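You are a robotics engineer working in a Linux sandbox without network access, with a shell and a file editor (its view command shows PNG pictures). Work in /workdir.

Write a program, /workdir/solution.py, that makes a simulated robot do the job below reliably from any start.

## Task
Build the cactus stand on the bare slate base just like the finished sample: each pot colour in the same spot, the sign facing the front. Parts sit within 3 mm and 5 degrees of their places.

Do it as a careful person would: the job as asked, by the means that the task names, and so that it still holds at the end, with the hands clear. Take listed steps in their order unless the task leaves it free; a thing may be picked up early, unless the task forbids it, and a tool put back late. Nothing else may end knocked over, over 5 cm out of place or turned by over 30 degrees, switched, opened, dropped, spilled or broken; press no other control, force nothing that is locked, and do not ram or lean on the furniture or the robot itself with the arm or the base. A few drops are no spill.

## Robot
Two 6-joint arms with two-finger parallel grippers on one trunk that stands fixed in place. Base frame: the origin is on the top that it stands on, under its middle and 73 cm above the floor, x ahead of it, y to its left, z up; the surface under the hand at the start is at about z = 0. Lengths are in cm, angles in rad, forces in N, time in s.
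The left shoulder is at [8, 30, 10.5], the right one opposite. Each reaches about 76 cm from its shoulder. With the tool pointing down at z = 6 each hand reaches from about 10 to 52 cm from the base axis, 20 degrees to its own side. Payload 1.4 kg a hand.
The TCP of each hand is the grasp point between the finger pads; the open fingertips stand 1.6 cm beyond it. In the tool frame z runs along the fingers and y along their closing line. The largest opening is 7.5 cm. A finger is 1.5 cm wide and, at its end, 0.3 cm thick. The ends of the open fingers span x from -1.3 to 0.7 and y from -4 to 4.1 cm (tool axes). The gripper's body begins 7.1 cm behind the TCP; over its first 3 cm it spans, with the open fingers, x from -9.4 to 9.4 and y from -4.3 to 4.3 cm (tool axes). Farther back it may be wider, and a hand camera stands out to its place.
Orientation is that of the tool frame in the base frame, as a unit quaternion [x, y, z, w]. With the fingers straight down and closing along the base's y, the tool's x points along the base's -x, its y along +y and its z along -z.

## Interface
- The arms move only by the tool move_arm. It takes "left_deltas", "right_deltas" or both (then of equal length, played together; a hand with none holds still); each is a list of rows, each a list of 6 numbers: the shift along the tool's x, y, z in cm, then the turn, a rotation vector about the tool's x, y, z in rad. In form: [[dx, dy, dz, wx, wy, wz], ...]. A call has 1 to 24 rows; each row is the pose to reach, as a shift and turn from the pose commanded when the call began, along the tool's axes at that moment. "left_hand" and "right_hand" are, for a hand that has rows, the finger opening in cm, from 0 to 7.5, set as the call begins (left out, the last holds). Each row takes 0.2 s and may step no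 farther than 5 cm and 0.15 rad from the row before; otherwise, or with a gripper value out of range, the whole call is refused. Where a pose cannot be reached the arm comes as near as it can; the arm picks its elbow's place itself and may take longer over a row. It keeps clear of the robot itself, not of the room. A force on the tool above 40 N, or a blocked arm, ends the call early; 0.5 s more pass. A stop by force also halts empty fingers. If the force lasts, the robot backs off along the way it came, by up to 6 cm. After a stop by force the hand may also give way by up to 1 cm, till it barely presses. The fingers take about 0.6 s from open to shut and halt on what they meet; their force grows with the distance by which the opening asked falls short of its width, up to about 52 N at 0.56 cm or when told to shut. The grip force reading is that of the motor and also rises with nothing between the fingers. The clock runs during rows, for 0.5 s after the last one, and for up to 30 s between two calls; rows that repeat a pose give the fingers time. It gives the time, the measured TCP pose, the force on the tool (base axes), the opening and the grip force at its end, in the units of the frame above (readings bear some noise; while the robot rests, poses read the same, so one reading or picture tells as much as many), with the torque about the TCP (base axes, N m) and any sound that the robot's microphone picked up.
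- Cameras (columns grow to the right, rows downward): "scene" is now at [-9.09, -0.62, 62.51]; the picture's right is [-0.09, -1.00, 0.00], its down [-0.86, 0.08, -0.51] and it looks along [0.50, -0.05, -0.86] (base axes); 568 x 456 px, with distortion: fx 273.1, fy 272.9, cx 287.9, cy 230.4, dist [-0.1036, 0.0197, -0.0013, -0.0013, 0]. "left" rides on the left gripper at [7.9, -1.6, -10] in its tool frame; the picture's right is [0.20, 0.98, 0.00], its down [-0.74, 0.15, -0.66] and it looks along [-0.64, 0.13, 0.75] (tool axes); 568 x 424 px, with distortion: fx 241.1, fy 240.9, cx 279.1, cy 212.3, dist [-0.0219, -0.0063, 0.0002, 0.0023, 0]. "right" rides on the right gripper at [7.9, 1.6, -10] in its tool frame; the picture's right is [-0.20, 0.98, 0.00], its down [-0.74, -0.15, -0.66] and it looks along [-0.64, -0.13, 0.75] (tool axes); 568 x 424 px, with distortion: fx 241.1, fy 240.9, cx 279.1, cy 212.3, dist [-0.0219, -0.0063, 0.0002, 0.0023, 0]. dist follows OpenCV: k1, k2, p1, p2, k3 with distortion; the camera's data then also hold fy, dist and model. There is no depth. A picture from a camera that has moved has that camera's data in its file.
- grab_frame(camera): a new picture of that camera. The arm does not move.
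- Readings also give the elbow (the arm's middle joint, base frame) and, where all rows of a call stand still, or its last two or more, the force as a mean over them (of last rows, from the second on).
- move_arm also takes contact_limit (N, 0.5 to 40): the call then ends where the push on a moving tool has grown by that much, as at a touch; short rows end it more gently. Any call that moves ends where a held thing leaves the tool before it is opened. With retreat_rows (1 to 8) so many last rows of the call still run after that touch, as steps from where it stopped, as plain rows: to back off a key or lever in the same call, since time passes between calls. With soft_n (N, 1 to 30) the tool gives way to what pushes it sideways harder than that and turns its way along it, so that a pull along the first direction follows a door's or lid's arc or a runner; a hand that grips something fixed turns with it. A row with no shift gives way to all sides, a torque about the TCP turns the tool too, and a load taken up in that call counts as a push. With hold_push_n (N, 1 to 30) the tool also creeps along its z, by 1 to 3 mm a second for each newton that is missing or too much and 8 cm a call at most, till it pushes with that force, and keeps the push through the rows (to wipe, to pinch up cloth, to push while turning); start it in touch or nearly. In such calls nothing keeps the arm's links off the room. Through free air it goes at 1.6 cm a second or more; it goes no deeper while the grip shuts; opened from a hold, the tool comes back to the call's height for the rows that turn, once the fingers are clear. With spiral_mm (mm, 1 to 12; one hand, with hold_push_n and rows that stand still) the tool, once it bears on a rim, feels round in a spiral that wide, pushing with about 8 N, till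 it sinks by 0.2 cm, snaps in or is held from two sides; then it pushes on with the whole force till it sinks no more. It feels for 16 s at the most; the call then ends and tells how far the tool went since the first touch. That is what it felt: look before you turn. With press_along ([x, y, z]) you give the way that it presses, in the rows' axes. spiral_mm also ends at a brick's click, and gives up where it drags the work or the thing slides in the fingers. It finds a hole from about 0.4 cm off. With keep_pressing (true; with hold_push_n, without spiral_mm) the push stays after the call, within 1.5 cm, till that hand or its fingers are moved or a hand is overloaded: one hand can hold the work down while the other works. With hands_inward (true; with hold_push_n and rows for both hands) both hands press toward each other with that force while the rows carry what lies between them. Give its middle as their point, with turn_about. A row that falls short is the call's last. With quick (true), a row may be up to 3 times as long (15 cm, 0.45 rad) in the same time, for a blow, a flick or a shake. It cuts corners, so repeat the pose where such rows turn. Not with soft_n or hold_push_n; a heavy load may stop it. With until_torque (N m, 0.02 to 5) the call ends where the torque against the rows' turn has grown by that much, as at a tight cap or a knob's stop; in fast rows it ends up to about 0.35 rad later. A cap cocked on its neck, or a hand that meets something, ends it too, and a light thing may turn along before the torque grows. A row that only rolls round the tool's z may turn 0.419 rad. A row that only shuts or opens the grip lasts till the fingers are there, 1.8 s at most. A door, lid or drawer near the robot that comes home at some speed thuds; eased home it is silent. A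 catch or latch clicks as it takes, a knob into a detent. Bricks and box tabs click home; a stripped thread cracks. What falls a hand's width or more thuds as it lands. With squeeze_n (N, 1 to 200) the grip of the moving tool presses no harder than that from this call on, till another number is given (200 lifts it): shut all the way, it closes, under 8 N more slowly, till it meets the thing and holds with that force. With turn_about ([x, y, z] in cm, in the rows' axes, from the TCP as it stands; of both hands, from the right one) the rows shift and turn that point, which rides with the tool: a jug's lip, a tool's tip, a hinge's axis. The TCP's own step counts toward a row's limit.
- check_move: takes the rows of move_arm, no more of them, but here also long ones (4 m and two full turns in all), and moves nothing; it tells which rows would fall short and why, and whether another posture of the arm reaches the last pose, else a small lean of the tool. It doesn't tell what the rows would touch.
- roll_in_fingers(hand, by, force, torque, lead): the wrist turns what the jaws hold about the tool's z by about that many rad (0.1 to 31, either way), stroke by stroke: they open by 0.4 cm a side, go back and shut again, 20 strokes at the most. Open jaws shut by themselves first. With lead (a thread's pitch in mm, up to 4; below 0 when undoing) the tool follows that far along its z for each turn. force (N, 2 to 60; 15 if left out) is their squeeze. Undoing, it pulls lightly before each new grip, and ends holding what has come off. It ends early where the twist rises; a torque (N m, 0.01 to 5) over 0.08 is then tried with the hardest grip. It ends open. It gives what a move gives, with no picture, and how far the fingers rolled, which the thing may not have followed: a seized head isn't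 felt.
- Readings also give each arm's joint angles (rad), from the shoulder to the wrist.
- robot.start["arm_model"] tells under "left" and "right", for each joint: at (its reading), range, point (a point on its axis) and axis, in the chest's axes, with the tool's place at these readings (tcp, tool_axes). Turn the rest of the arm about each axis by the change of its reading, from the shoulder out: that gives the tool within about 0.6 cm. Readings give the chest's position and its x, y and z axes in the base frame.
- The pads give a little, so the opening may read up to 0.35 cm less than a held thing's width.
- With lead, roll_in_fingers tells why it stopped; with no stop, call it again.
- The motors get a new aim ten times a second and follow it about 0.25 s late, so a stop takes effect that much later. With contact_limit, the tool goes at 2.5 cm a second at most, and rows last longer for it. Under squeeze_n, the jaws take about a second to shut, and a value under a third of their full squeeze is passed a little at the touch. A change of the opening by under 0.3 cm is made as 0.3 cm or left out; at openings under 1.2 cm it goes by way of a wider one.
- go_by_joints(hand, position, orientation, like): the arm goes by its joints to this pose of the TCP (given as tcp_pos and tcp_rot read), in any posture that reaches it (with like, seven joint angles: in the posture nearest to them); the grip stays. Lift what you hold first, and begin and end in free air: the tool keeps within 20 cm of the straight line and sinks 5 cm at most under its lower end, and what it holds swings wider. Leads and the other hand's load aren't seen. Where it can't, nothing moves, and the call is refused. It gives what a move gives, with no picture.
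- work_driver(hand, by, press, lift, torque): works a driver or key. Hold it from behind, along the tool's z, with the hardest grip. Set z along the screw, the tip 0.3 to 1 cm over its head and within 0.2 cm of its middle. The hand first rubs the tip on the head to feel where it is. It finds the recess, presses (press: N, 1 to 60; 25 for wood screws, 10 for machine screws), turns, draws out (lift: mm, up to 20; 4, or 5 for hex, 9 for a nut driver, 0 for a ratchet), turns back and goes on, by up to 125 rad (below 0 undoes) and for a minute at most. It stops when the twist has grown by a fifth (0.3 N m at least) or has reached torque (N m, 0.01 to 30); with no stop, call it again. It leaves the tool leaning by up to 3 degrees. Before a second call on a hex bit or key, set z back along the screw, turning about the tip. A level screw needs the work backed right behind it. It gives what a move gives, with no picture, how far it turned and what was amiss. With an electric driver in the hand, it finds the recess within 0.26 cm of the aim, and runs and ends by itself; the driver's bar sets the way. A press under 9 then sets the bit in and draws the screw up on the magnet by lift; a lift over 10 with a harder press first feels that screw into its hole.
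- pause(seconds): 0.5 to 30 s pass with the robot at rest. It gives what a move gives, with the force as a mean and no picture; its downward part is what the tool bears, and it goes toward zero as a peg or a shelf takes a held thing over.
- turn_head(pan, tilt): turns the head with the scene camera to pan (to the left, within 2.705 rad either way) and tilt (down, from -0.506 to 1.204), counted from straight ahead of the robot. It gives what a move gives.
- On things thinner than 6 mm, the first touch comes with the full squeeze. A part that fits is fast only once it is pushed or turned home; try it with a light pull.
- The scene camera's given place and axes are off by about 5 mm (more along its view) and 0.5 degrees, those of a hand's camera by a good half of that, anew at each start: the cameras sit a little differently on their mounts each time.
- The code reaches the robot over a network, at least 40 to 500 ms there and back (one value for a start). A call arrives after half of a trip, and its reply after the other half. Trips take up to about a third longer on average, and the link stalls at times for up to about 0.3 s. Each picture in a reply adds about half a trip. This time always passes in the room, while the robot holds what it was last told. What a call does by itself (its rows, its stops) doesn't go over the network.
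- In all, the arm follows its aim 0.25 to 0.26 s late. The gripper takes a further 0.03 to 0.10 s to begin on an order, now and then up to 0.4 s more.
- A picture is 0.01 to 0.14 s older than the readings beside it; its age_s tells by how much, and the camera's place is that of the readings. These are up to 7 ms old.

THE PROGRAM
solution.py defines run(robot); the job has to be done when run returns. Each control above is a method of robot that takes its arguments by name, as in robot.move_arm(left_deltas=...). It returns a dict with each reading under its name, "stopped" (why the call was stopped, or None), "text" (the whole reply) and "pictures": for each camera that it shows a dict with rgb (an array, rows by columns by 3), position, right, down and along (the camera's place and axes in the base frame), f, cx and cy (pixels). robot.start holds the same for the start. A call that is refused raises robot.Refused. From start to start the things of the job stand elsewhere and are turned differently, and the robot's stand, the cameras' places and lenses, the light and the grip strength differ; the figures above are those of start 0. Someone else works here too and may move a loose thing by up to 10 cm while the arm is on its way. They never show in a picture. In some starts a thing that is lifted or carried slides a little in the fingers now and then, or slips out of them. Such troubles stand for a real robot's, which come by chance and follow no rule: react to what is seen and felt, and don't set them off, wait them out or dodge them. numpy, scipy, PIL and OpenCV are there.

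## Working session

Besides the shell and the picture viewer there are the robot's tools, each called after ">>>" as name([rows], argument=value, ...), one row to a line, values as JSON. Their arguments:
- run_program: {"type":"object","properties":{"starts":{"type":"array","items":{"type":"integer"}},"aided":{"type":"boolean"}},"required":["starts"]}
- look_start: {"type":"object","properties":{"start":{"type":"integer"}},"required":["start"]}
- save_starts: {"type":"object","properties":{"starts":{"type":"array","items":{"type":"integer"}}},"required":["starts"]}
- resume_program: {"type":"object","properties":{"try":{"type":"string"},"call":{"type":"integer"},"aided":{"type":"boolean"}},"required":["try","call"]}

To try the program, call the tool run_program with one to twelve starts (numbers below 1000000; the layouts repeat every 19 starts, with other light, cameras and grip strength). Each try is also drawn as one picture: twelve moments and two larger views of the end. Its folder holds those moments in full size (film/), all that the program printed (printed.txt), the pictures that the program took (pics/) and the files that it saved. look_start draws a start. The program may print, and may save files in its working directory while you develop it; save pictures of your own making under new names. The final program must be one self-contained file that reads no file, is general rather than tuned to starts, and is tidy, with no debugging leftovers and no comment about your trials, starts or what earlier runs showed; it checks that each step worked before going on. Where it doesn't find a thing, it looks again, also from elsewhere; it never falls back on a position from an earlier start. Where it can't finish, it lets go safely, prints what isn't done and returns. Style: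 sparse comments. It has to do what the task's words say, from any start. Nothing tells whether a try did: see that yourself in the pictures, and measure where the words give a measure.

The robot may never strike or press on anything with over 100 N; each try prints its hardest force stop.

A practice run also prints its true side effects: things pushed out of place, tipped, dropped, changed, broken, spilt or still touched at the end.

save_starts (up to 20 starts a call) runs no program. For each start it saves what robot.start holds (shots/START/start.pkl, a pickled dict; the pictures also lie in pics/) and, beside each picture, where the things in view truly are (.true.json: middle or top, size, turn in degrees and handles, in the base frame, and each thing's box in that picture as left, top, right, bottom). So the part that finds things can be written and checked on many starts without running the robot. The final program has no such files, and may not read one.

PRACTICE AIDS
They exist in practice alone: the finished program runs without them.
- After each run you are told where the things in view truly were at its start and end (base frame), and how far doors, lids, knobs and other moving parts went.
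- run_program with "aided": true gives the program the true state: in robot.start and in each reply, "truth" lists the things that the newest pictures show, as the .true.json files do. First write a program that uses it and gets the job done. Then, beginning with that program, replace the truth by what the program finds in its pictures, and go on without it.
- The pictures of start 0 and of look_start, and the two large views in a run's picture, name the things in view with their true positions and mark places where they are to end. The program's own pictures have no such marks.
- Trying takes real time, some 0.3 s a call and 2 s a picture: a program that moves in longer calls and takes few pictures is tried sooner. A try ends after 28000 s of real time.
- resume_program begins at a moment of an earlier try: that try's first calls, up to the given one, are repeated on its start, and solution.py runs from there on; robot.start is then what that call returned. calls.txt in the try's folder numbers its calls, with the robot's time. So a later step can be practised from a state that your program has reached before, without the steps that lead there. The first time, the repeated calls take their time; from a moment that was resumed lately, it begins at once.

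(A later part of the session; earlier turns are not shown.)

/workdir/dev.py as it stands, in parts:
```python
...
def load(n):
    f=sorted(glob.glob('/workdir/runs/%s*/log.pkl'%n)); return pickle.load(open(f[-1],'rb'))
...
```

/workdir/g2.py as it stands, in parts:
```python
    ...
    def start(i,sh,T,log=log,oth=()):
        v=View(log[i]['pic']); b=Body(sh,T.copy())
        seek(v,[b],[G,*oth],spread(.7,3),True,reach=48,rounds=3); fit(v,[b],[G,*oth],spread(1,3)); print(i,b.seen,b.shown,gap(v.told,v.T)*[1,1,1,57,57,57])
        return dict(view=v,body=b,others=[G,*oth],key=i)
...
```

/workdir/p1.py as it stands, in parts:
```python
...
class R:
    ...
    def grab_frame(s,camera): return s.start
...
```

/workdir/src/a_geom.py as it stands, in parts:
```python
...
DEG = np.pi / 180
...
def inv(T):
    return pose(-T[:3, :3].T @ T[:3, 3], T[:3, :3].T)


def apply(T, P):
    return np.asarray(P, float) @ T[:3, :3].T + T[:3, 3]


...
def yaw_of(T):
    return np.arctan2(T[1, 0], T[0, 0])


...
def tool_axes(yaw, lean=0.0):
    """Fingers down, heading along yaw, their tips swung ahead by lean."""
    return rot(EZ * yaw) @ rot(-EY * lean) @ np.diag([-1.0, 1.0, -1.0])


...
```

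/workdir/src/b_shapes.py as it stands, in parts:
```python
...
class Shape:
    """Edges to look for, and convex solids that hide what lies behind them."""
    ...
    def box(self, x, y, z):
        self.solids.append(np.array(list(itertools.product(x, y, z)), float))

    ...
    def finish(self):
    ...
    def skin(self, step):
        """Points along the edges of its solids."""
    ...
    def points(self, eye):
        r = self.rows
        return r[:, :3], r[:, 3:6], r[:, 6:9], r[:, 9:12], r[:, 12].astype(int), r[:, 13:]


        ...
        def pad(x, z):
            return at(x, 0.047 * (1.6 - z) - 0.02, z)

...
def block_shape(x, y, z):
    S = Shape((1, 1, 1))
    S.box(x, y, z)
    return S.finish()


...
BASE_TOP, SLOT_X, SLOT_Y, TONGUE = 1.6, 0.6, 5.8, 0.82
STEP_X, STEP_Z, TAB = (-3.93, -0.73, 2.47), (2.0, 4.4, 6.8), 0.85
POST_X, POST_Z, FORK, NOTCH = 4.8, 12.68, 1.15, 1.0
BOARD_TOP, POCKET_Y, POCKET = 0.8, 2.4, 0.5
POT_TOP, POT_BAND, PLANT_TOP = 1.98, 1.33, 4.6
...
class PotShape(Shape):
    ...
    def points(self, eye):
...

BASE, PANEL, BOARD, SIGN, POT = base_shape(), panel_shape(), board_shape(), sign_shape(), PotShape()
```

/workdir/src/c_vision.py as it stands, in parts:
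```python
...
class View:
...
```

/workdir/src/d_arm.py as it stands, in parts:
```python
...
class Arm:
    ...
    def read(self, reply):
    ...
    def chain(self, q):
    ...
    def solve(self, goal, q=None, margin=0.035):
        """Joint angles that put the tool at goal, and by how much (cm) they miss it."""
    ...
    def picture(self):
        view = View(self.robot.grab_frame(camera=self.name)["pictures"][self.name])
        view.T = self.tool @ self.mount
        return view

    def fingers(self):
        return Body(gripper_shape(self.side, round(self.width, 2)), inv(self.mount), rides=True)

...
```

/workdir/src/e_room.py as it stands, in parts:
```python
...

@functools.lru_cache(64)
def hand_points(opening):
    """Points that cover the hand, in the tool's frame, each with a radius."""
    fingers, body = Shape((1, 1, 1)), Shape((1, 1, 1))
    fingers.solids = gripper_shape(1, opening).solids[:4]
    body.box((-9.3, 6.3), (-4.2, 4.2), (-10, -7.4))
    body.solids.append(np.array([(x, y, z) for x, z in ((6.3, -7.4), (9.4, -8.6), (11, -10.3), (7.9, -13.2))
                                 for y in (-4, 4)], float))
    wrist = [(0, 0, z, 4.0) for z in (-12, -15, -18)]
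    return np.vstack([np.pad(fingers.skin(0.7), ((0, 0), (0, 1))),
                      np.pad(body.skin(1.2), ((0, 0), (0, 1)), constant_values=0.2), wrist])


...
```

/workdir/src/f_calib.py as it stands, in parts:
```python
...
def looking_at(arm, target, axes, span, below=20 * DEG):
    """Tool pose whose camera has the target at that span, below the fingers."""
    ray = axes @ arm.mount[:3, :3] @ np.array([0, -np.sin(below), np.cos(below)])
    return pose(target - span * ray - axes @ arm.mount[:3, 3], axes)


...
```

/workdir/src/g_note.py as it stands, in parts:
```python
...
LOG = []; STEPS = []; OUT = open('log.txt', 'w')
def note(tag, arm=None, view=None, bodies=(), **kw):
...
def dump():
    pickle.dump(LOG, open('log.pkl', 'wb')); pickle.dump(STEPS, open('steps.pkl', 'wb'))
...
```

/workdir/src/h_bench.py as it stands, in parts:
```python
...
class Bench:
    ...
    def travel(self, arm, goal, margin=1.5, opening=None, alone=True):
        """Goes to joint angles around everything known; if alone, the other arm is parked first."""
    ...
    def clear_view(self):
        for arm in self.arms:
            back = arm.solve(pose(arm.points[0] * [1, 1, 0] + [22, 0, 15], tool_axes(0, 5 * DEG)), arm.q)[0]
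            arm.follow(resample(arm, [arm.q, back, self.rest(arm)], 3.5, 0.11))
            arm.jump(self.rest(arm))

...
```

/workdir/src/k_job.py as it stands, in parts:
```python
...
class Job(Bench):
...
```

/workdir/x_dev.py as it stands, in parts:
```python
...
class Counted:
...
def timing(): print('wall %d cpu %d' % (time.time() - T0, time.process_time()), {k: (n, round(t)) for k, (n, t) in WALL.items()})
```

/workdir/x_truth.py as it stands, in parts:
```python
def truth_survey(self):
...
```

```bash
cd /workdir && cat src/k_job.py x_dev.py x_truth.py e6.py mk.py p1.py; cat dev.py
```

```text
# ---------------------------------------------------------------- taking and placing

class Kind:
    """How a kind of part is held and put in place."""

    def __init__(self, shape, across, width, opening, tip, leans, rims, entry, reach, take, put, squeeze):
        self.shape, self.across, self.width, self.opening, self.tip = shape, across, width, opening, np.array(tip)
        self.leans, self.rims, self.entry, self.reach = leans, rims, np.array(entry, float), np.array(reach)
        self.take, self.put, self.squeeze, self.depth = take, put, squeeze, rims[0]

    def grasps(self):
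        """Poses of the tool in the part's frame, each with a cost."""
        for rank, lean in enumerate(np.array(self.leans) * DEG):
            for yaw in (0,) if self.across == 1 else (np.pi / 2, -np.pi / 2):
                axes = tool_axes(yaw, lean)
                for aside in (0, 1.8, -1.8) if self.shape is BOARD else (0,):
                    tip = self.tip + aside * EY + 0.55 * abs(np.sin(lean)) * EZ
                    yield 0.3 * rank + 0.6 * abs(aside), pose(tip - 1.6 * axes[:, 2], axes)

    def held(self, loose=1.0):
        """How well its pose in the fingers is known: tightly along their closing line."""
        axis = np.arange(3) == self.across
        shift, turn = (0.02, 0.2) if self.width < 1 else (0.05, 1.0)
        return spread(np.where(axis, shift, 0.12 * loose), np.where(axis, 1.5 * loose, turn))

    def pinched(self, within):
        """The part's pose in the tool's frame once the fingers have centred and squared it."""
        closing = within[:3, self.across] * np.sign(within[1, self.across])
        tip = apply(within, self.tip)
        return pose(tip * [1, 0, 1], rot(np.cross(closing, EY))) @ pose(-tip) @ within


KINDS = {
    PANEL: Kind(PANEL, 1, 0.4, 2.4, (0.6, 0, 3.4), (20, 27, 13, 34, 41), [TONGUE], (0, 0, -TONGUE), (0, 3),
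                (0.25, 0.1, 0.25, 1.2, 1.5, 1.2), (0.045, 0.04, 0.15, 1.2, 0.7, 0.4), 200),
    BOARD: Kind(BOARD, 0, 3.0, 4.6, (0, 0, 0.14), (14, 20, 7, 26, 0, 33, -8, 40, 47), [TAB], (0, 0, 0), (5, 0),
                (0.2, 0.3, 0.06, 1.5, 1.0, 2.0), (0.05, 0.04, 0.15, 0.7, 1.2, 0.35), 200),
    SIGN: Kind(SIGN, 0, 0.4, 2.0, (0, 0, 1.1), (20, 26, 14, 32, 38), [FORK + NOTCH, FORK], (0, 0, 0), (5, 0),
               (0.1, 0.25, 0.15, 1.2, 1.2, 1.2), (0.05, 0.04, 0.15, 0.7, 1.2, 0.35), 200),
    POT: Kind(POT, 1, 2.0, 3.8, (0, 0, 0.95), (24, 19, 29, 14), [POCKET], (0, 0, 0), (0, 0),
              (0.1, 0.12, 0.12, 1.5, 1.5, 6), (0.06, 0.06, 0.12, 1.5, 1.5, 6), 20),
}


def backed(T, span):
    """The tool's pose drawn back and up by span."""
    return shifted(T, span * unit(EZ - T[:3, 2]))


class Job(Bench):
    def __init__(self, robot):
        super().__init__(robot)
        self.built = {}

    @property
    def base(self):
        return self.things["base"]

    def seat(self, place):
        """Where the part for this place belongs, by the parts that bear it."""
        what, *at = place
        if what == "panel":
            return nudge(self.base.T, [SLOT_X, at[0] * SLOT_Y, BASE_TOP, 0, 0, 0])
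        if what == "pot":
            board = self.built["board", at[0]].T
            side = at[1] * np.sign(board[:3, 1] @ self.base.T[:3, 1])
            return pose(apply(board, (0, side * POCKET_Y, BOARD_TOP - POCKET)), self.base.T[:3, :3])
        x, z, up = (STEP_X[at[0]], STEP_Z[at[0]], TAB) if what == "board" else \
            (POST_X, POST_Z - FORK - NOTCH, FORK + NOTCH)
        left, right = (apply(self.built["panel", side].T, (x, 0, z + up)) for side in (1, -1))
        upright = self.base.T[:3, 2]
        ahead = unit(np.cross(left - right, upright))
        return pose((left + right) / 2 - up * upright, frame(ahead, np.cross(upright, ahead), upright))

    def stance(self, arm, goal, kind, lift, skip):
        """Cost of working at this pose, up to lift above it; None if it can't be done."""
        q, cost, worst = None, 0, 9
        for rise in (0, lift):
            q, off = arm.solve(shifted(goal, rise * EZ), q)
            if off > 0.05:
                return None
            spare = np.minimum(q - arm.limits[:, 0], arm.limits[:, 1] - q)
            cost += 1.5 * (np.maximum(0, 1 - spare / 0.15) ** 2).sum() + 2 * max(0, 1 - q[2] / 0.8)
            worst = min(worst, clearance(arm, q, self.obstacles(*skip), kind.opening, floor=-2))
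        return None if worst < 0.15 else cost + 4 * max(0, 1 - worst / 1.2) ** 2

    def plans(self, part, place):
        """Ways to bring a part to a place, the best first: (cost, arm, grasp, turn at the part, turn at the place)."""
        kind, seat, found = KINDS[part.shape], self.seat(place), []
        for arm, (cost, grasp) in itertools.product(self.arms, kind.grasps()):
            def best(T, turns, lift, price):
                costs = [(self.stance(arm, T @ flat_pose(0, 0, turn) @ grasp, kind, lift, [part]), turn)
                         for turn in turns]
                return min([(c + price * abs(wrap(turn)), turn) for c, turn in costs if c is not None], default=None)

            if part.shape is POT:
                away = part.T[:3, 3] - arm.points[0]
                part.T = flat_pose(*part.T[:2, 3], np.arctan2(away[1], away[0]), part.T[2, 3])
                put = best(seat, np.array([0, 15, -15, 30, -30]) * DEG, kind.depth + 0.6, 1.0)
                take = put and best(part.T, np.arange(-120, 121, 20) * DEG, 1.0, 0.5)
            else:
                put = best(seat, [0], kind.depth + 0.6, 0)
                take = put and best(part.T, [0, np.pi] if part.shape is BOARD else [0], kind.depth + 0.4, 0)
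            if take:
                at = part.T @ flat_pose(0, 0, take[1])
                found.append((cost + put[0] + take[0] + (0 if arm in self.calibrated else 0.5), arm, grasp, at, put[1]))
        return sorted(found, key=lambda plan: plan[0])

    def watch_part(self, arm, part, doubt):
        """Finds a loose part near where it should be; doubt is 1 for a first look."""
        view = arm.picture()
        before, others = part.T.copy(), [arm.fingers()] + [b for b in self.things.values() if b is not part]
        turn = 0.01 if part.shape is POT else 0.3 + 3 * doubt
        tilt = 0.1 if part.shape is POT else 0.5
        lean = 0.5 + 1.5 * doubt if part.shape is PANEL else tilt
        info = spread([0.1 + 0.6 * doubt, 0.1 + 0.6 * doubt, 0.1 + 0.15 * doubt], [lean, tilt, turn])
        need = 0.4 if KINDS[part.shape].width < 1 else 0.55
        score = search(view, [part], others, info, False, need + 0.25, 6 if doubt > 0.5 else 1, 40 if doubt > 0.5 else 14)
        note("part " + part.name, arm, view, [part], score=score, d=gap(before, part.T) * [1, 1, 1, 57, 57, 57], n=part.shown)  #DEBUG
        part.info = None
        if score < need:
            part.T = before
        return score >= need

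    def take(self, arm, part, grasp):
        kind = KINDS[part.shape]
        for span, doubt in ((7.0, 1.0), (2.5, 0.15)):
            self.travel(arm, arm.solve(backed(part.T @ grasp, span))[0], 1.5 * doubt + 0.3, kind.opening)
            if not self.watch_part(arm, part, doubt):
                raise Trouble(f"the {part.name} isn't where it was")
        tip = pose(apply(part.T, kind.tip), part.T[:3, :3])
        arm.glide(backed(part.T @ grasp, 0.4), 0.8)
        arm.settle(backed(part.T @ grasp, 0.3), tip, np.array(kind.take) * [1, 1, 3, 1, 1, 1], 4)
        self.watch_part(arm, part, 0.05)
        arm.settle(part.T @ grasp, tip, kind.take)
        within = inv(arm.tool) @ part.T
        arm.grip(0, squeeze_n=kind.squeeze)
        note("grip", arm, w=arm.width, e=gap(inv(grasp), within) * [1, 1, 1, 57, 57, 57], f=arm.force)  #DEBUG
        if not -0.38 < arm.width - kind.width < 0.2:
            arm.grip(kind.opening)
            arm.glide(backed(arm.tool, 2.5))
            raise Trouble(f"the {part.name} wasn't gripped")
        del self.things[part.name]
        arm.load = Body(part.shape, inv(arm.mount) @ kind.pinched(within), rides=True, name=part.name)
        arm.glide(shifted(arm.tool, (1.5 if part.shape is PANEL else 1.0) * EZ), 0.5)
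        self.watch_load(arm, arm.picture())

    def watch_load(self, arm, view):
        load, kind = arm.load, KINDS[arm.load.shape]
        load.T = inv(arm.mount) @ kind.pinched(arm.mount @ load.T)
        before, others = load.T.copy(), [arm.fingers()] + list(self.things.values())
        edge_on = kind.width < 1
        score = search(view, [load], others, kind.held(0.1 if edge_on else 1), False, 0.75, 0)
        if score < 0.75 and not edge_on:
            load.T = before.copy()
            score = search(view, [load], others, kind.held(5), False, 0.75, 5, 40)
        note("load", arm, view, [load], score=score, d=gap(before, load.T) * [1, 1, 1, 57, 57, 57], n=load.shown, w=arm.width)  #DEBUG
        load.info = None
        if score < 0.4:
            load.T = before
        return score >= 0.4

    def frame_parts(self):
        return [self.base] + [b for b in self.built.values() if b.shape is not POT]

    def find_stand(self, view, hiders, doubt):
        """Moves the view to where it must be to show the stand so."""
        told, parts = view.T.copy(), self.frame_parts()
        others = hiders + [b for b in self.things.values() if b not in parts]
        info = spread(0.12 + 0.4 * doubt, 0.3 + 0.7 * doubt)
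        score = search(view, parts, others, info, True, 0.75, 5, 32 if doubt > 0.5 else 14)
        if score > 0.55:
            for b in parts[1:]:
                b.info = spread(0.02, [0.6 if b.shape is PANEL else 0.1, 0.1, 0.15]) if b.shape is not BOARD else \
                    spread([0.03, 0.05, 0.02], 0.2)
            fit(view, parts, others, info, (4, 3, 2), told)
            for b in parts:
                b.info = None
        self.score = score  #DEBUG
        return score > 0.55

    def watch_stand(self, arm, doubt, view=None):
        """Finds the stand, and the part in the hand, in one picture."""
        view = view or arm.picture()
        if arm.load:
            self.watch_load(arm, view)
        told, before = arm.tool @ arm.mount, self.base.T
        view.T = told.copy()
        found = self.find_stand(view, [arm.fingers()] + [arm.load] * bool(arm.load), doubt)
        if found:
            shift = told @ inv(view.T)
            for b in [self.base, *self.built.values()]:
                b.T = shift @ b.T
        view.T = told
        note("stand", arm, view, self.frame_parts(), score=self.score, d=gap(before, self.base.T) * [1, 1, 1, 57, 57, 57], sd=np.sqrt(np.diag(view.cov))[:3],  #DEBUG
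             lean=[gap(self.base.T, b.T)[3] / DEG for b in self.frame_parts() if b.shape is PANEL])  #DEBUG
        return found

    def held(self, arm):
        return Body(arm.load.shape, arm.tool @ arm.mount @ arm.load.T, name=arm.load.name)

    def watch_aside(self, arm):
        """The other hand's camera finds the part that this one sees only edge-on."""
        helper, part = self.other(arm), self.held(arm)
        view, before = helper.picture(), part.T.copy()
        hiders = [helper.fingers(), arm.as_body()]
        if not self.find_stand(view, hiders + [part], 1.0):
            return False
        others = hiders + list(self.things.values())
        score = search(view, [part], others, KINDS[part.shape].held(3), False, 0.75, 4)
        note("aside", helper, view, [part] + self.frame_parts(), score=score, s2=self.score, d=gap(before, part.T) * [1, 1, 1, 57, 57, 57], sd=np.sqrt(np.diag(part.cov))[:3], n=part.shown)  #DEBUG
        if score > 0.55:
            arm.load.T = inv(arm.tool @ arm.mount) @ part.T
        return score > 0.55

    def put(self, arm, place, turn):
        Placing(self, arm, place, turn).run()

    def bring(self, parts, place):
        plans = [(plan, part) for part in parts for plan in self.plans(part, place)[:1]]
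        if not plans:
            raise Trouble(f"no way to bring a part to {place}")
        (cost, arm, grasp, at, turn), part = min(plans, key=lambda p: p[0][0])
        note(f"plan {place} {part.name}", arm, cost=cost, lean=np.arccos(-grasp[2, 2]) / DEG, turn=turn / DEG)  #DEBUG
        if arm not in self.calibrated:
            self.calibrate(arm)
        part.T = at
        self.take(arm, part, grasp)
        self.put(arm, place, turn)


WALL = {}; T0 = time.time()
class Counted:
    def __init__(self, robot, n=0): self._r, self.n = robot, n
    def __getattr__(self, k):
        v = getattr(self._r, k)
        if k in ('start', 'Refused') or not callable(v): return v
        def call(**kw):
            self.n += 1
            t = time.time(); out = v(**kw); w = WALL.setdefault(k, [0, 0]); w[0] += 1; w[1] += time.time() - t
            self.last = out
            return out
        return call

NAMED = ('BASE', 'PANEL', 'BOARD', 'SIGN', 'POT', 'SAMPLE', 'RACK', 'HOLDER')
def snapshot(job, tag, **extra):
    class P(pickle.Pickler):
        def persistent_id(self, o):
            if o is job.robot: return 'robot'
            for k in NAMED:
                if k in globals() and o is globals()[k]: return k
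            if isinstance(o, type) and globals().get(o.__name__) is o: return o.__name__
    with open('snap_%03d_%s.pkl' % (job.robot.n, tag), 'wb') as f: P(f).dump((job.robot.n, job, extra))
    note('snapshot %d %s' % (job.robot.n, tag))

def restore(robot):
    import base64, io, zlib
    R = Counted(robot)
    class U(pickle.Unpickler):
        def persistent_load(self, k): return R if k == 'robot' else globals()[k]
    R.n, job, extra = U(io.BytesIO(zlib.decompress(base64.b64decode(STATE)))).load()
    return job, extra

def timing(): print('wall %d cpu %d' % (time.time() - T0, time.process_time()), {k: (n, round(t)) for k, (n, t) in WALL.items()})


def truth_survey(self):
    g = self.robot.grab_frame(camera="scene")
    note('scene', None, View(g['pictures']['scene']))
    tr = g['truth']; tr = tr['things'] if isinstance(tr, dict) else tr
    LOG[-1]['truth'] = tr
    ps = []; g2 = [t for t in self.robot.start['truth'] if t['name'] not in [u['name'] for u in tr]]; tr = tr + g2
    for t in tr:
        x, y, z = t['centre']; n = t['name']; T = flat_pose(x, y, (t['yaw'] + 90) * DEG)
        add = lambda name, shape, T: self.things.__setitem__(name, Body(shape, T, name=name))
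        if 'bare slate' in n: add('base', BASE, T)
        elif 'side panel' in n: ps.append(T); add('panel %d' % len(ps), PANEL, shifted(T, 1.35 * EZ))
        elif 'shelf board' in n: add('board %d' % sum('board' in k for k in self.things), BOARD, T)
        elif 'shop sign' in n: add('sign', SIGN, shifted(T, .3 * EZ)); add('holder', block_shape((-1.2, 1.2), (-7.8, 7.8), (0, 0.85)), T)
        elif 'potted' in n: add(n.split('-')[0], POT, T)
        elif 'sample' in n.lower() and t['size'][2] > 10: add('sample', block_shape((-6.3, 6.3), (-7.5, 7.5), (0, 15)), T)
        else: pass
    add('rack', block_shape((-4.6, 4.6), (-4.6, 4.6), (0, 1.35)), pose((ps[0][:3, 3] + ps[1][:3, 3]) / 2))


def run(robot):
    if STATE:
        B, ex = restore(robot)
    else:
        B, ex = Job(Counted(robot)), {}
    T = B.things
    try:
        if not STATE:
            B.clear_view(); truth_survey(B)
            for A in B.arms: B.calibrate(A)
        if 'P' in ex: ex['P'].run()
        loose = lambda sh: [b for b in T.values() if b.shape is sh and b not in B.built.values()]
        for place in [("panel", 1), ("panel", -1)] + [("board", k) for k in range(3)] + [("pot", k, s) for k in (2, 1, 0) for s in (1, -1)] + [("sign",)]:
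            if place in B.built: continue
            snapshot(B, '_'.join(map(str, place)))
            parts = {'panel': lambda: [max(loose(PANEL), key=lambda b: b.T[1, 3])], 'board': lambda: loose(BOARD), 'pot': lambda: loose(POT)[:1], 'sign': lambda: loose(SIGN)}[place[0]]()
            B.bring(parts, place)
        for A in B.arms: B.park(A)
    except Trouble as e:
        print('TROUBLE', e)
    finally:
        dump(); timing()
import sys,glob,base64,zlib
parts=[open(f).read() for f in sorted(glob.glob('/workdir/src/[a-z]_*.py'))]
state=None
for a in sys.argv[1:]:
    if a.endswith('.pkl'): state=base64.b64encode(zlib.compress(open(a,'rb').read())).decode()
    else: parts.append(open(a).read())
if len(sys.argv)>1: parts.append('\nSTATE = %r\n'%state)
open('/workdir/solution.py','w').write(''.join(parts))
import py_compile; py_compile.compile('/workdir/solution.py',doraise=True)
exec(open('/workdir/dev.py').read())
import json
exec(open('/workdir/x_truth.py').read())
class R:
    def __init__(s,k):
        s.start=pickle.load(open(f'/workdir/shots/{k}/start.pkl','rb')); s.start['truth']=json.load(open(f'/workdir/shots/{k}/pics/000_scene.true.json'))['things']
    def grab_frame(s,camera): return s.start
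if __name__=='__main__':
  for k in map(int,sys.argv[1:]):
    B=Job(R(k)); truth_survey(B); T=B.things; t=time.time(); out=[]
    for t_ in B.robot.start['truth']:
        if not any(w in t_['name'] for w in ('slate','panel','shelf','sign','potted','sample')):
            x,y,z=t_['size']; T[t_['name']]=Body(block_shape((-x/2,x/2),(-y/2,y/2),(0,z)),flat_pose(*t_['centre'][:2],t_['yaw']*DEG))
    loose = lambda sh: [b for b in T.values() if b.shape is sh and b not in B.built.values()]
    for place in [("panel", 1), ("panel", -1)] + [("board", k) for k in range(3)] + [("pot", k, s) for k in (2, 1, 0) for s in (1, -1)] + [("sign",)]:
        parts = {'panel': lambda: [max(loose(PANEL), key=lambda b: b.T[1, 3])], 'board': lambda: loose(BOARD), 'pot': lambda: loose(POT)[:1], 'sign': lambda: loose(SIGN)}[place[0]]()
        if not parts: continue
        ps=[(B.plans(p,place)[:1],p) for p in parts]; ok=[(a[0],p) for a,p in ps if a]
        if ok:
            (c,arm,g,at,turn),p=max(ok,key=lambda a:a[0][0]); out.append('%s%s %.1f/%d'%(place[0][:2],arm.name[0],c,round(np.arccos(-g[2,2])/DEG))+'!'*(len(ps)-len(ok)))
        else: p=parts[0]; out.append(place[0][:2]+' NONE '+str(p.T[:2,3].round()))
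        p.T=B.seat(place); B.built[place]=p
    print(k,round(time.time()-t),'|'.join(out),flush=True)
import pickle,glob,sys,os,time
for f in sorted(glob.glob('/workdir/src/[a-z]_*.py')): exec(compile(open(f).read(),f,'exec'))
np.set_printoptions(precision=3,suppress=True,linewidth=200)
def draw(view,bodies,others=(),sc=3,box=None,rot180=True,dots=True,gamma=0.8):
    im=cv2.resize((255*(view.rgb/255)**gamma).astype(np.uint8),None,fx=sc,fy=sc,interpolation=cv2.INTER_CUBIC)
    allb=list(bodies)+list(others); pts=[]
    for b in bodies:
        e=outline(view,b,allb)
        if not len(e['P']): continue
        d,st=edge_offsets(*edge_strength(view,b,e,2),1.5); pts.append(e['uv'])
        for uv,dd,s in zip(e['uv'],d,st):
            c=(0,255,0) if (abs(dd)<0.9 and s>2.5) else (255,0,0)
            if dots: cv2.circle(im,tuple(np.round(((uv+.5)*sc-.5)*8).astype(int)),8,c,-1,cv2.LINE_AA,3)
    if box=='auto' and pts:
        p=np.vstack(pts); lo=np.maximum(p.min(0)-12,0); hi=p.max(0)+12; im=im[int(lo[1]*sc):int(hi[1]*sc),int(lo[0]*sc):int(hi[0]*sc)]
    if rot180: im=im[::-1,::-1]
    if box is not None and box!='auto': im=im[int(box[1]*sc):int(box[3]*sc),int(box[0]*sc):int(box[2]*sc)]
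    return np.ascontiguousarray(im)
def save(ims,cols=2,f='/workdir/tmp/a.png'):
    ims=list(ims); H=max(i.shape[0] for i in ims);W=max(i.shape[1] for i in ims)
    ims=[np.pad(i,((0,H-i.shape[0]),(0,W-i.shape[1]),(0,0))) for i in ims]
    while len(ims)%cols: ims.append(ims[0]*0)
    cv2.imwrite(f,np.vstack([np.hstack(ims[i:i+cols]) for i in range(0,len(ims),cols)])[...,::-1].astype(np.uint8))
def rectify(v,T,w,h,s,ex=(0,-1,0),ey=(-1,0,0)):
    u,vv=np.meshgrid((np.arange(int(w*s))+.5)/s-w/2,(np.arange(int(h*s))+.5)/s-h/2)
    P=apply(T,u[...,None]*np.array(ex)+vv[...,None]*np.array(ey)); m=v.project(P).astype(np.float32)
    return np.clip(cv2.remap(v.rgb,m,None,cv2.INTER_CUBIC),0,255).astype(np.uint8)
from scipy.optimize import least_squares
def refit(build,par,obs,names=None,iters=3,reach=3,fixed=(),prior=None,verbose=True):
    """build(par,item)->shape ; obs: list of dict(view,body,others,key(pose group),dof mask,item)"""
    keys=[k for k in par if k not in fixed]
    groups=list(dict.fromkeys(o['key'] for o in obs)); mask={o['key']:np.array(o.get('dof',[1]*6),bool) for o in obs}
    for it in range(iters):
        data=[]
        for o in obs:
            b=o['body']; b.shape=build(par,o.get('item')); v=o['view']
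            e=outline(v,b,[b]+list(o.get('others',())))
            if not len(e['P']): continue
            d,st=edge_offsets(*edge_strength(v,b,e,reach),0.6*reach+.3); ok=st>3
            w=(st**2/(st**2+64)*np.minimum(e['size']/3,1.5)*np.where(e['kind']==CREASE,.5,1))**.5
            data.append((o,e['ids'][ok],(e['uv']+d[:,None]*e['n'])[ok],e['n'][ok],w[ok],b.in_camera(v)))
        def res(x):
            p=dict(par); p.update(zip(keys,x)); cache={}; out=[]
            for o,ids,tg,n,w,C in data:
                k=o.get('item')
                if k not in cache:
                    sh=build(p,k,False); cache[k]=np.array([l[0] for l in sh.lines]),np.array([l[1] for l in sh.lines])
                A,B=cache[k]; i=ids[:,0].astype(int); P=A[i]+ids[:,1:]*(B[i]-A[i])
                g=len(keys)+6*groups.index(o['key'])
                out.append(((o['view'].pixels(apply(nudge(C,x[g:g+6]*mask[o['key']]),P))-tg)*n).sum(1)*w)
            out.append((x[:len(keys)]-[par[k] for k in keys])*3); out.append(x[len(keys):]*0.1)
            return np.concatenate(out)
        x0=np.r_[[par[k] for k in keys],np.zeros(6*len(groups))]
        r=least_squares(res,x0,loss='cauchy',f_scale=0.5,max_nfev=12)
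        par.update(zip(keys,r.x)); done=set()
        for o in obs:
            g=len(keys)+6*groups.index(o['key'])
            if id(o['body']) not in done: o['body'].T=nudge(o['body'].T,r.x[g:g+6]*mask[o['key']]); done.add(id(o['body']))
            o['body'].shape=build(par,o.get('item'))
    sd=np.sqrt(np.diag(np.linalg.inv(r.jac.T@r.jac)))*0.5
    if verbose: print('n',len(r.fun),'mad',np.median(np.abs(r.fun)).round(3),' '.join(f'{k}={par[k]:.3f}({s:.3f})' for k,s in zip(keys,sd)))
    return par
def tcp_of(r,h): return pose(r[h+'_tcp_pos'],Rotation.from_quat(r[h+'_tcp_rot']).as_matrix())
def mount(h):
    s=1 if h=='right' else -1
    return pose([7.9,1.64*s,-10.05],Rotation.from_matrix(np.array([[-.203*s,.979,0],[-.7395,-.153*s,-.656],[-.642,-.133*s,.755]]).T).as_matrix())
def view_of(rec):
    v=View.__new__(View); v.rgb=rec['rgb'].astype(np.float32); v.h,v.w=v.rgb.shape[:2]; v.f,v.c,v.dist,v.told,T=rec['cam']; v.T=T.copy(); return v
def load(n):
    f=sorted(glob.glob('/workdir/runs/%s*/log.pkl'%n)); return pickle.load(open(f[-1],'rb'))
def up(rec,s=1):
    im=rec['rgb'][::-1,::-1] if rec['arm'] else rec['rgb']
    return cv2.resize(np.ascontiguousarray(im),None,fx=s,fy=s,interpolation=cv2.INTER_AREA if s<1 else cv2.INTER_CUBIC)
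def shape_of(n):
    for k,s in (('base',BASE),('panel',PANEL),('board',BOARD),('sign',SIGN)):
        if n.startswith(k): return s
    return POT
def scene_of(rec):
    v=view_of(rec); G=Body(gripper_shape(1 if rec['arm']=='right' else -1,round(rec['width'],2)),inv(rec['mount']),rides=True)
    bs=[Body(shape_of(n),T.copy(),rides=r,name=n) for n,T,r,_,_ in rec['bodies']]
    if rec.get('load') and not any(b.rides for b in bs): bs.append(Body(shape_of(rec['load'][0]),rec['load'][1].copy(),rides=True,name=rec['load'][0]))
    return v,bs,G
def show(L,idx,sc=2,cols=2,box='auto',dots=True):
    ims=[]
    for i in idx:
        v,bs,G=scene_of(L[i]); im=draw(v,bs,[G],sc=sc,box=box,dots=dots); cv2.putText(im,str(i),(5,20),0,.7,(255,255,0),2); ims.append(im)
    save(ims,cols)
def show(L,idx,sc=2,cols=2,box='auto',dots=True):
    ims=[]
    for i in idx:
        v,bs,G=scene_of(L[i]); im=draw(v,bs,[G],sc=sc,box=box,dots=dots); cv2.putText(im,str(i),(5,20),0,.7,(255,255,0),2); ims.append(im)
    H=max(i.shape[0] for i in ims); rows=[np.hstack([np.pad(m,((0,H-m.shape[0]),(0,4),(0,0))) for m in ims[k:k+cols]]) for k in range(0,len(ims),cols)]
    W=max(r.shape[1] for r in rows); im=np.vstack([np.pad(r,((0,0),(0,W-r.shape[1]),(0,0))) for r in rows]); s=min(1,1700/W,1400/im.shape[0])
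    cv2.imwrite('/workdir/tmp/a.png',cv2.resize(im,None,fx=s,fy=s,interpolation=cv2.INTER_AREA)[...,::-1])
def unsnap(f):
    class U(pickle.Unpickler):
        def persistent_load(self,k): return None if k=='robot' else globals()[k]
    return U(open(sorted(glob.glob('/workdir/runs/'+f))[-1],'rb')).load()[1:]
```

View /workdir/start0/pics/000_scene.png

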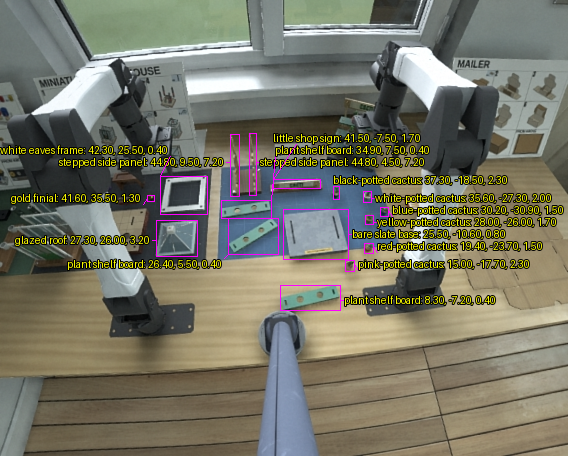

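```bash
cd /workdir; python -c "
import json
for k in (0,):
    for t in json.load(open(f'shots/{k}/pics/000_scene.true.json'))['things']: print(t)
"; ls runs; ls shots/0 shots/0/pics
```

```text
{'name': 'bare slate base', 'centre': [25.5, -10.6, 0.8], 'size': [15.0, 12.6, 1.6], 'yaw': -88.0, 'tilt': 0, 'foot_top_z': [0.0, 1.6], 'box': [283, 209, 348, 259]}
{'name': 'stepped side panel', 'centre': [44.8, 9.5, 7.2], 'size': [0.4, 11.0, 13.8], 'yaw': -90.0, 'tilt': 0, 'foot_top_z': [0.4, 14.1], 'box': [230, 134, 239, 196]}
{'name': 'stepped side panel', 'centre': [44.8, 4.5, 7.2], 'size': [0.4, 11.0, 13.8], 'yaw': -90.0, 'tilt': 0, 'foot_top_z': [0.4, 14.1], 'box': [249, 133, 256, 195]}
{'name': 'plant shelf board', 'centre': [8.3, -7.2, 0.4], 'size': [13.6, 3.0, 0.8], 'yaw': 98.0, 'tilt': 0, 'foot_top_z': [0.0, 0.8], 'box': [280, 285, 340, 310]}
{'name': 'plant shelf board', 'centre': [26.4, 5.5, 0.4], 'size': [13.6, 3.0, 0.8], 'yaw': -59.0, 'tilt': 0, 'foot_top_z': [0.0, 0.8], 'box': [228, 218, 278, 254]}
{'name': 'plant shelf board', 'centre': [34.9, 7.5, 0.4], 'size': [13.6, 3.0, 0.8], 'yaw': -84.0, 'tilt': 0, 'foot_top_z': [0.0, 0.8], 'box': [221, 200, 271, 218]}
{'name': 'red-potted cactus', 'centre': [19.4, -23.7, 1.5], 'size': [2.0, 2.0, 3.0], 'yaw': -116.0, 'tilt': 0, 'foot_top_z': [0.0, 3.1], 'box': [364, 243, 373, 253]}
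{'name': 'pink-potted cactus', 'centre': [15.0, -17.7, 2.3], 'size': [2.0, 2.0, 4.6], 'yaw': -87.0, 'tilt': 0, 'foot_top_z': [0.0, 4.6], 'box': [345, 260, 354, 271]}
{'name': 'yellow-potted cactus', 'centre': [28.0, -26.0, 1.7], 'size': [2.0, 2.0, 3.4], 'yaw': -133.0, 'tilt': 0, 'foot_top_z': [0.0, 3.5], 'box': [365, 215, 373, 224]}
{'name': 'blue-potted cactus', 'centre': [30.2, -30.9, 1.5], 'size': [2.0, 2.0, 3.0], 'yaw': -61.0, 'tilt': 0, 'foot_top_z': [0.0, 3.1], 'box': [380, 207, 388, 216]}
{'name': 'black-potted cactus', 'centre': [37.3, -18.5, 2.3], 'size': [2.0, 2.0, 4.6], 'yaw': -165.0, 'tilt': 0, 'foot_top_z': [0.0, 4.6], 'box': [333, 186, 339, 199]}
{'name': 'white-potted cactus', 'centre': [35.6, -27.3, 2.0], 'size': [2.0, 2.0, 3.9], 'yaw': -75.0, 'tilt': 0, 'foot_top_z': [0.0, 3.9], 'box': [363, 191, 371, 202]}
{'name': 'little shop sign', 'centre': [41.5, -7.5, 1.7], 'size': [13.6, 0.4, 2.8], 'yaw': -90.0, 'tilt': 0, 'foot_top_z': [0.3, 3.1], 'box': [273, 179, 320, 188]}
{'name': 'white eaves frame', 'centre': [42.3, 25.5, 0.4], 'size': [12.4, 12.4, 0.8], 'yaw': -90.0, 'tilt': 0, 'foot_top_z': [0.0, 0.8], 'box': [160, 176, 207, 214]}
{'name': 'gold finial', 'centre': [41.6, 35.5, 1.3], 'size': [1.2, 1.2, 2.5], 'yaw': 90.0, 'tilt': 0, 'foot_top_z': [0.0, 2.5], 'box': [147, 195, 154, 201]}
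{'name': 'glazed roof', 'centre': [27.3, 26.0, 3.2], 'size': [9.9, 9.9, 6.4], 'yaw': -90.0, 'tilt': 0, 'foot_top_z': [0.0, 6.4], 'box': [156, 220, 197, 256]}
002_start1
003_start0
004_start0
005_start0
006_start0
007_start0
008_start0
008_start5
008_start8
009_start5
010_start0
011_start0
012_start0
013_start0
014_start0
015_start0
016_start0
017_start0
018_start0
019_start0
020_start0
021_start0
022_start0
023_start0
shots/0:
pics
start.pkl

shots/0/pics:
000_left.json
000_left.png
000_left.true.json
000_right.json
000_right.png
000_right.true.json
000_scene.json
000_scene.png
000_scene.true.json
```

```bash
cd /workdir && for d in runs/008_start*; do echo $d; stat -c '%y %n' $d/pics/* | sed -n '1p;$p'; stat -c '%y %n' $d/calls.txt; done; tail -5 runs/019_start0/calls.txt; tail -3 runs/019_start0/printed.txt; nproc; python - <<'E'
exec(open('p1.py').read().split("if __name__")[0])
B=Job(R(0)); a=B.right
T,ax,pt=a.chain(a.q); print(apply(inv(T),pt)); print(ax@T[:3,:3])
E
```

```text
runs/008_start0
1970-01-01 00:00:00.000000000 +0000 runs/008_start0/pics/000_left.json
1970-01-01 00:00:00.000000000 +0000 runs/008_start0/pics/175_left.png
1970-01-01 00:00:00.000000000 +0000 runs/008_start0/calls.txt
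runs/008_start5
1970-01-01 00:00:00.000000000 +0000 runs/008_start5/pics/000_left.json
1970-01-01 00:00:00.000000000 +0000 runs/008_start5/pics/174_left.png
1970-01-01 00:00:00.000000000 +0000 runs/008_start5/calls.txt
runs/008_start8
1970-01-01 00:00:00.000000000 +0000 runs/008_start8/pics/000_left.json
1970-01-01 00:00:00.000000000 +0000 runs/008_start8/pics/177_left.png
1970-01-01 00:00:00.000000000 +0000 runs/008_start8/calls.txt
219 302.2 s move_arm
220 303.0 s move_arm
221 303.8 s move_arm
222 305.1 s move_arm
223 306.5 s move_arm
TROUBLE the board 0 wasn't gripped
2
[[ 33.717  -0.791   6.378]
 [ 31.793  -0.718   2.252]
 [ 20.709  -0.3   -21.706]
 [ -4.4     0.086 -24.025]
 [ -8.357   0.06  -16.627]
 [ -4.401   0.004 -13.104]]
[[ 0.019  0.01  -1.   ]
 [ 0.014  1.     0.011]
 [ 0.014  1.     0.011]
 [ 0.014  1.     0.011]
 [ 1.    -0.014  0.   ]
 [-0.     0.     1.   ]]
```

```bash
cd /workdir && python - <<'E'
import re
s=open('src/e_room.py').read()
old=s[s.index("    body.box((-9.3, 6.3)"):s.index("@functools.lru_cache(64)\ndef load_points")]
new='''    body.box((-9.2, 0.9), (-4.1, 4.1), (-8.3, -6.8))
    body.box((-9, -7), (-2.5, 2.5), (-10.4, -8.3))
    wrist = [(-4.4, 0, z, 3.3) for z in (-11, -13.5, -16)]
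    camera = [(8, y, -11, 2.1) for y in (-1.6, 1.6)] + [(x, 0, -11.5, 1.8) for x in (0, 2, 4, 6)]
    return np.vstack([np.pad(fingers.skin(0.7), ((0, 0), (0, 1))),
                      np.pad(body.skin(0.9), ((0, 0), (0, 1)), constant_values=0.2), wrist, camera])


'''
s=s.replace(old,new)
open('src/e_room.py','w').write(s)
s=open('src/b_shapes.py').read()
s=s.replace('''BASE, PANEL, BOARD, SIGN, POT = ''','''def sample_shape():
    S = Shape((1, 1, 1))
    S.box((-6.3, 6.3), (-7.5, 7.5), (0, BASE_TOP))
    for x, z in zip(np.array(STEP_X) + SLOT_X, np.array(STEP_Z) + BASE_TOP):
        S.box((x - 1.6, 6.1), (-6.8, 6.8), (0, z + TAB))
        S.box((x - 1, x + 1), (-3.4, 3.4), (z, z + BOARD_TOP - POCKET + PLANT_TOP))
    S.box((4.7, 6.1), (-6.8, 6.8), (0, 15))
    return S.finish()


SAMPLE = sample_shape()
BASE, PANEL, BOARD, SIGN, POT = ''')
open('src/b_shapes.py','w').write(s)
s=open('x_truth.py').read()
s=s.replace("block_shape((-6.3, 6.3), (-7.5, 7.5), (0, 15))","SAMPLE")
open('x_truth.py','w').write(s)
s=open('src/k_job.py').read()
s=s.replace("for aside in (0, 1.8, -1.8) if self.shape is BOARD else (0,):","for aside in {BOARD: (0, 1.8, -1.8), SIGN: (0, 2, -2, 4, -4)}.get(self.shape, (0,)):")
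s=s.replace("(20, 26, 14, 32, 38), [FORK","(20, 26, 14, 32, 38, 46), [FORK").replace("(24, 19, 29, 14), [POCKET]","(24, 19, 29, 14, 35, 8, 42), [POCKET]")
open('src/k_job.py','w').write(s)
E
(python p1.py 0 1 2 3 4 5 6 7 8 9 > tmp/p1a.txt &  python p1.py 10 11 12 13 14 15 16 17 18 > tmp/p1b.txt; wait); cat tmp/p1a.txt tmp/p1b.txt
```

```text
0 19 pal 0.5/20|par 0.8/27|bor 2.0/33|bol 0.8/20|bor 0.5/14|pol 2.3/24|pol 2.5/24|por 2.1/24|por 2.1/24|por 2.4/24|por 2.1/24|sir 1.7/20
1 19 pal 0.5/20|par 0.8/27|bol 0.5/14|bor 0.8/20|bor 0.5/14|pol 2.1/24|pol 2.5/24|por 2.1/24|por 2.6/24|por 2.1/24|por 2.1/24|sir 1.7/20
2 18 pal 0.5/20|par 0.8/27|bol 0.5/14|bol 0.8/20|bol 1.2/20|pol 2.1/24|pol 6.8/42|por 2.1/24|por 2.1/24|por 2.1/24|por 2.1/24|sir 2.9/38
3 23 pal 0.5/20|par 0.8/27|bol 0.5/14|bol 0.8/20|bor 0.5/14|pol 2.4/24|pol 4.0/29|por 3.8/35|por 2.4/24|por 2.1/24|por 2.4/24|sir 1.7/20
4 18 pal 0.5/20|pal 0.5/20|bol 0.5/14|bol 0.8/20|bol 0.5/14|por 2.1/24|pol 2.1/24|pol 2.1/24|por 2.1/24|por 2.4/24|por 2.1/24|sir 1.7/20
5 21 pal 0.5/20|par 0.8/27|bol 1.4/20|bol 0.8/20|bol 1.1/20|pol 2.1/24|por 2.8/24|por 3.2/29|por 2.4/24|por 3.8/35|por 2.1/24|sir 1.7/20
6 20 pal 0.5/20|pal 0.8/27|bol 4.3/14|bor 0.8/20|bor 0.5/14|por 2.4/24|por 2.1/24|por 2.1/24|pol 2.1/24|por 2.1/24|por 2.1/24|sir 2.9/38
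7 18 pal 0.5/20|par 0.8/27|bol 3.7/14|bol 0.8/20|bor 0.5/14|pol 2.1/24|por 2.6/24|por 2.2/24|por 2.4/24|por 2.1/24|por 2.1/24|sir 1.8/20
8 17 pal 0.5/20|pal 0.5/20|bol 0.5/14|bol 0.8/20|bol 0.5/14|pol 2.1/24|pol 3.1/29|por 2.2/24|pol 2.1/24|por 2.1/24|por 2.1/24|sir 1.7/20
9 16 pal 0.5/20|par 0.8/27|bol 0.5/14|bol 0.8/20|bol 0.5/14|pol 2.1/24|por 2.6/24|por 2.1/24|por 2.8/24|por 2.1/24|por 2.1/24|sir 1.8/20
10 25 pal 0.5/20|par 0.8/27|bor 0.5/14|bor 0.8/20|bor 0.5/14|por 2.4/24|por 2.4/24|por 2.4/24|por 2.1/24|por 2.1/24|por 2.4/24|sir 1.7/20
11 18 pal 0.5/20|par 0.8/27|bor 0.5/14|bol 0.8/20|bor 0.6/14|pol 2.2/24|po NONE [ 14. -27.]|pol 2.1/24|por 2.4/24|por 2.4/24|por 2.4/24|sir 2.9/38
12 18 pal 0.5/20|par 0.8/27|bol 0.5/14|bol 0.8/20|bol 1.0/20|pol 2.1/24|por 2.6/24|pol 2.1/24|por 2.4/24|por 2.4/24|por 2.8/24|sir 2.3/20
13 19 pal 0.5/20|par 0.5/20|bol 2.7/40|bor 0.9/14|bor 0.5/14|por 2.8/24|por 2.6/24|por 2.5/24|por 2.1/24|por 4.2/42|por 2.1/24|sir 1.7/20
14 21 pal 0.5/20|par 0.8/27|bol 0.5/14|bol 0.8/20|bor 0.5/14|pol 2.1/24|po NONE [ 14. -28.]|por 3.0/29|por 2.1/24|por 2.1/24|por 2.1/24|sir 1.7/20
15 18 pal 0.5/20|par 0.8/27|bol 0.5/14|bor 0.8/20|bol 0.9/20|pol 2.3/24|por 2.8/24|por 2.1/24|por 2.1/24|por 2.8/24|por 2.1/24|sir 2.6/32
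16 16 pal 0.5/20|par 0.5/20|bor 0.5/14|bor 0.8/20|bor 0.5/14|por 2.6/24|por 2.6/24|por 2.1/24|por 2.4/24|por 2.1/24|sir 1.7/20
17 17 par 0.5/20|par 0.5/20|bor 2.1/20|bor 2.7/14|bor 0.5/14|por 3.8/24|por 2.1/24|por 2.1/24|por 2.6/24|por 2.1/24|sir 1.9/20
18 17 pal 0.5/20|par 0.8/27|bol 0.5/14|bol 0.8/20|bol 0.8/20|por 2.6/24|por 2.6/24|por 2.4/24|por 2.4/24|pol 2.1/24|por 2.1/24|sir 1.7/20
```

```bash
cd /workdir
cat > e8.py <<'E'


def run(robot):
    B = Job(Counted(robot)); T = B.things; print('t0', time.time())
    try:
        B.clear_view(); truth_survey(B)
        pan, tilt = robot.start['head pan, tilt']
        robot.turn_head(pan=-0.45, tilt=0.9)
        g = robot.grab_frame(camera='scene'); note('scene2', None, View(g['pictures']['scene'])); LOG[-1]['truth'] = g['truth']
        if 'sample' in T:
            S, A = T['sample'].T, B.right
            c = apply(S, (0, 0, 7.5)); away = c - A.points[0]
            h = 0.5 * (yaw_of(S) + np.arctan2(away[1], away[0]))
            q, off = A.solve(looking_at(A, c, tool_axes(h, 35 * DEG), 30, 22 * DEG))
            B.travel(A, q, 3.0, 7.5)
            note('sample', A, A.picture(), off=off)
    except Trouble as e:
        print('TROUBLE', e)
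    finally:
        dump(); timing(); print('t1', time.time())
E
python mk.py x_dev.py x_truth.py e8.py; python -c "
import pickle; s=pickle.load(open('shots/0/start.pkl','rb')); print([k for k in s])"
```

```text
['stopped', 'text', 't', 'left_tcp_pos', 'left_tcp_rot', 'left_contact_force', 'left_wrist_torque', 'left_gripper_width', 'left_gripper_force', 'left_joint angles', 'left_elbow', 'right_tcp_pos', 'right_tcp_rot', 'right_contact_force', 'right_wrist_torque', 'right_gripper_width', 'right_gripper_force', 'right_joint angles', 'right_elbow', 'chest position', 'chest axes', 'head pan, tilt', 'pictures', 'arm_model']
```

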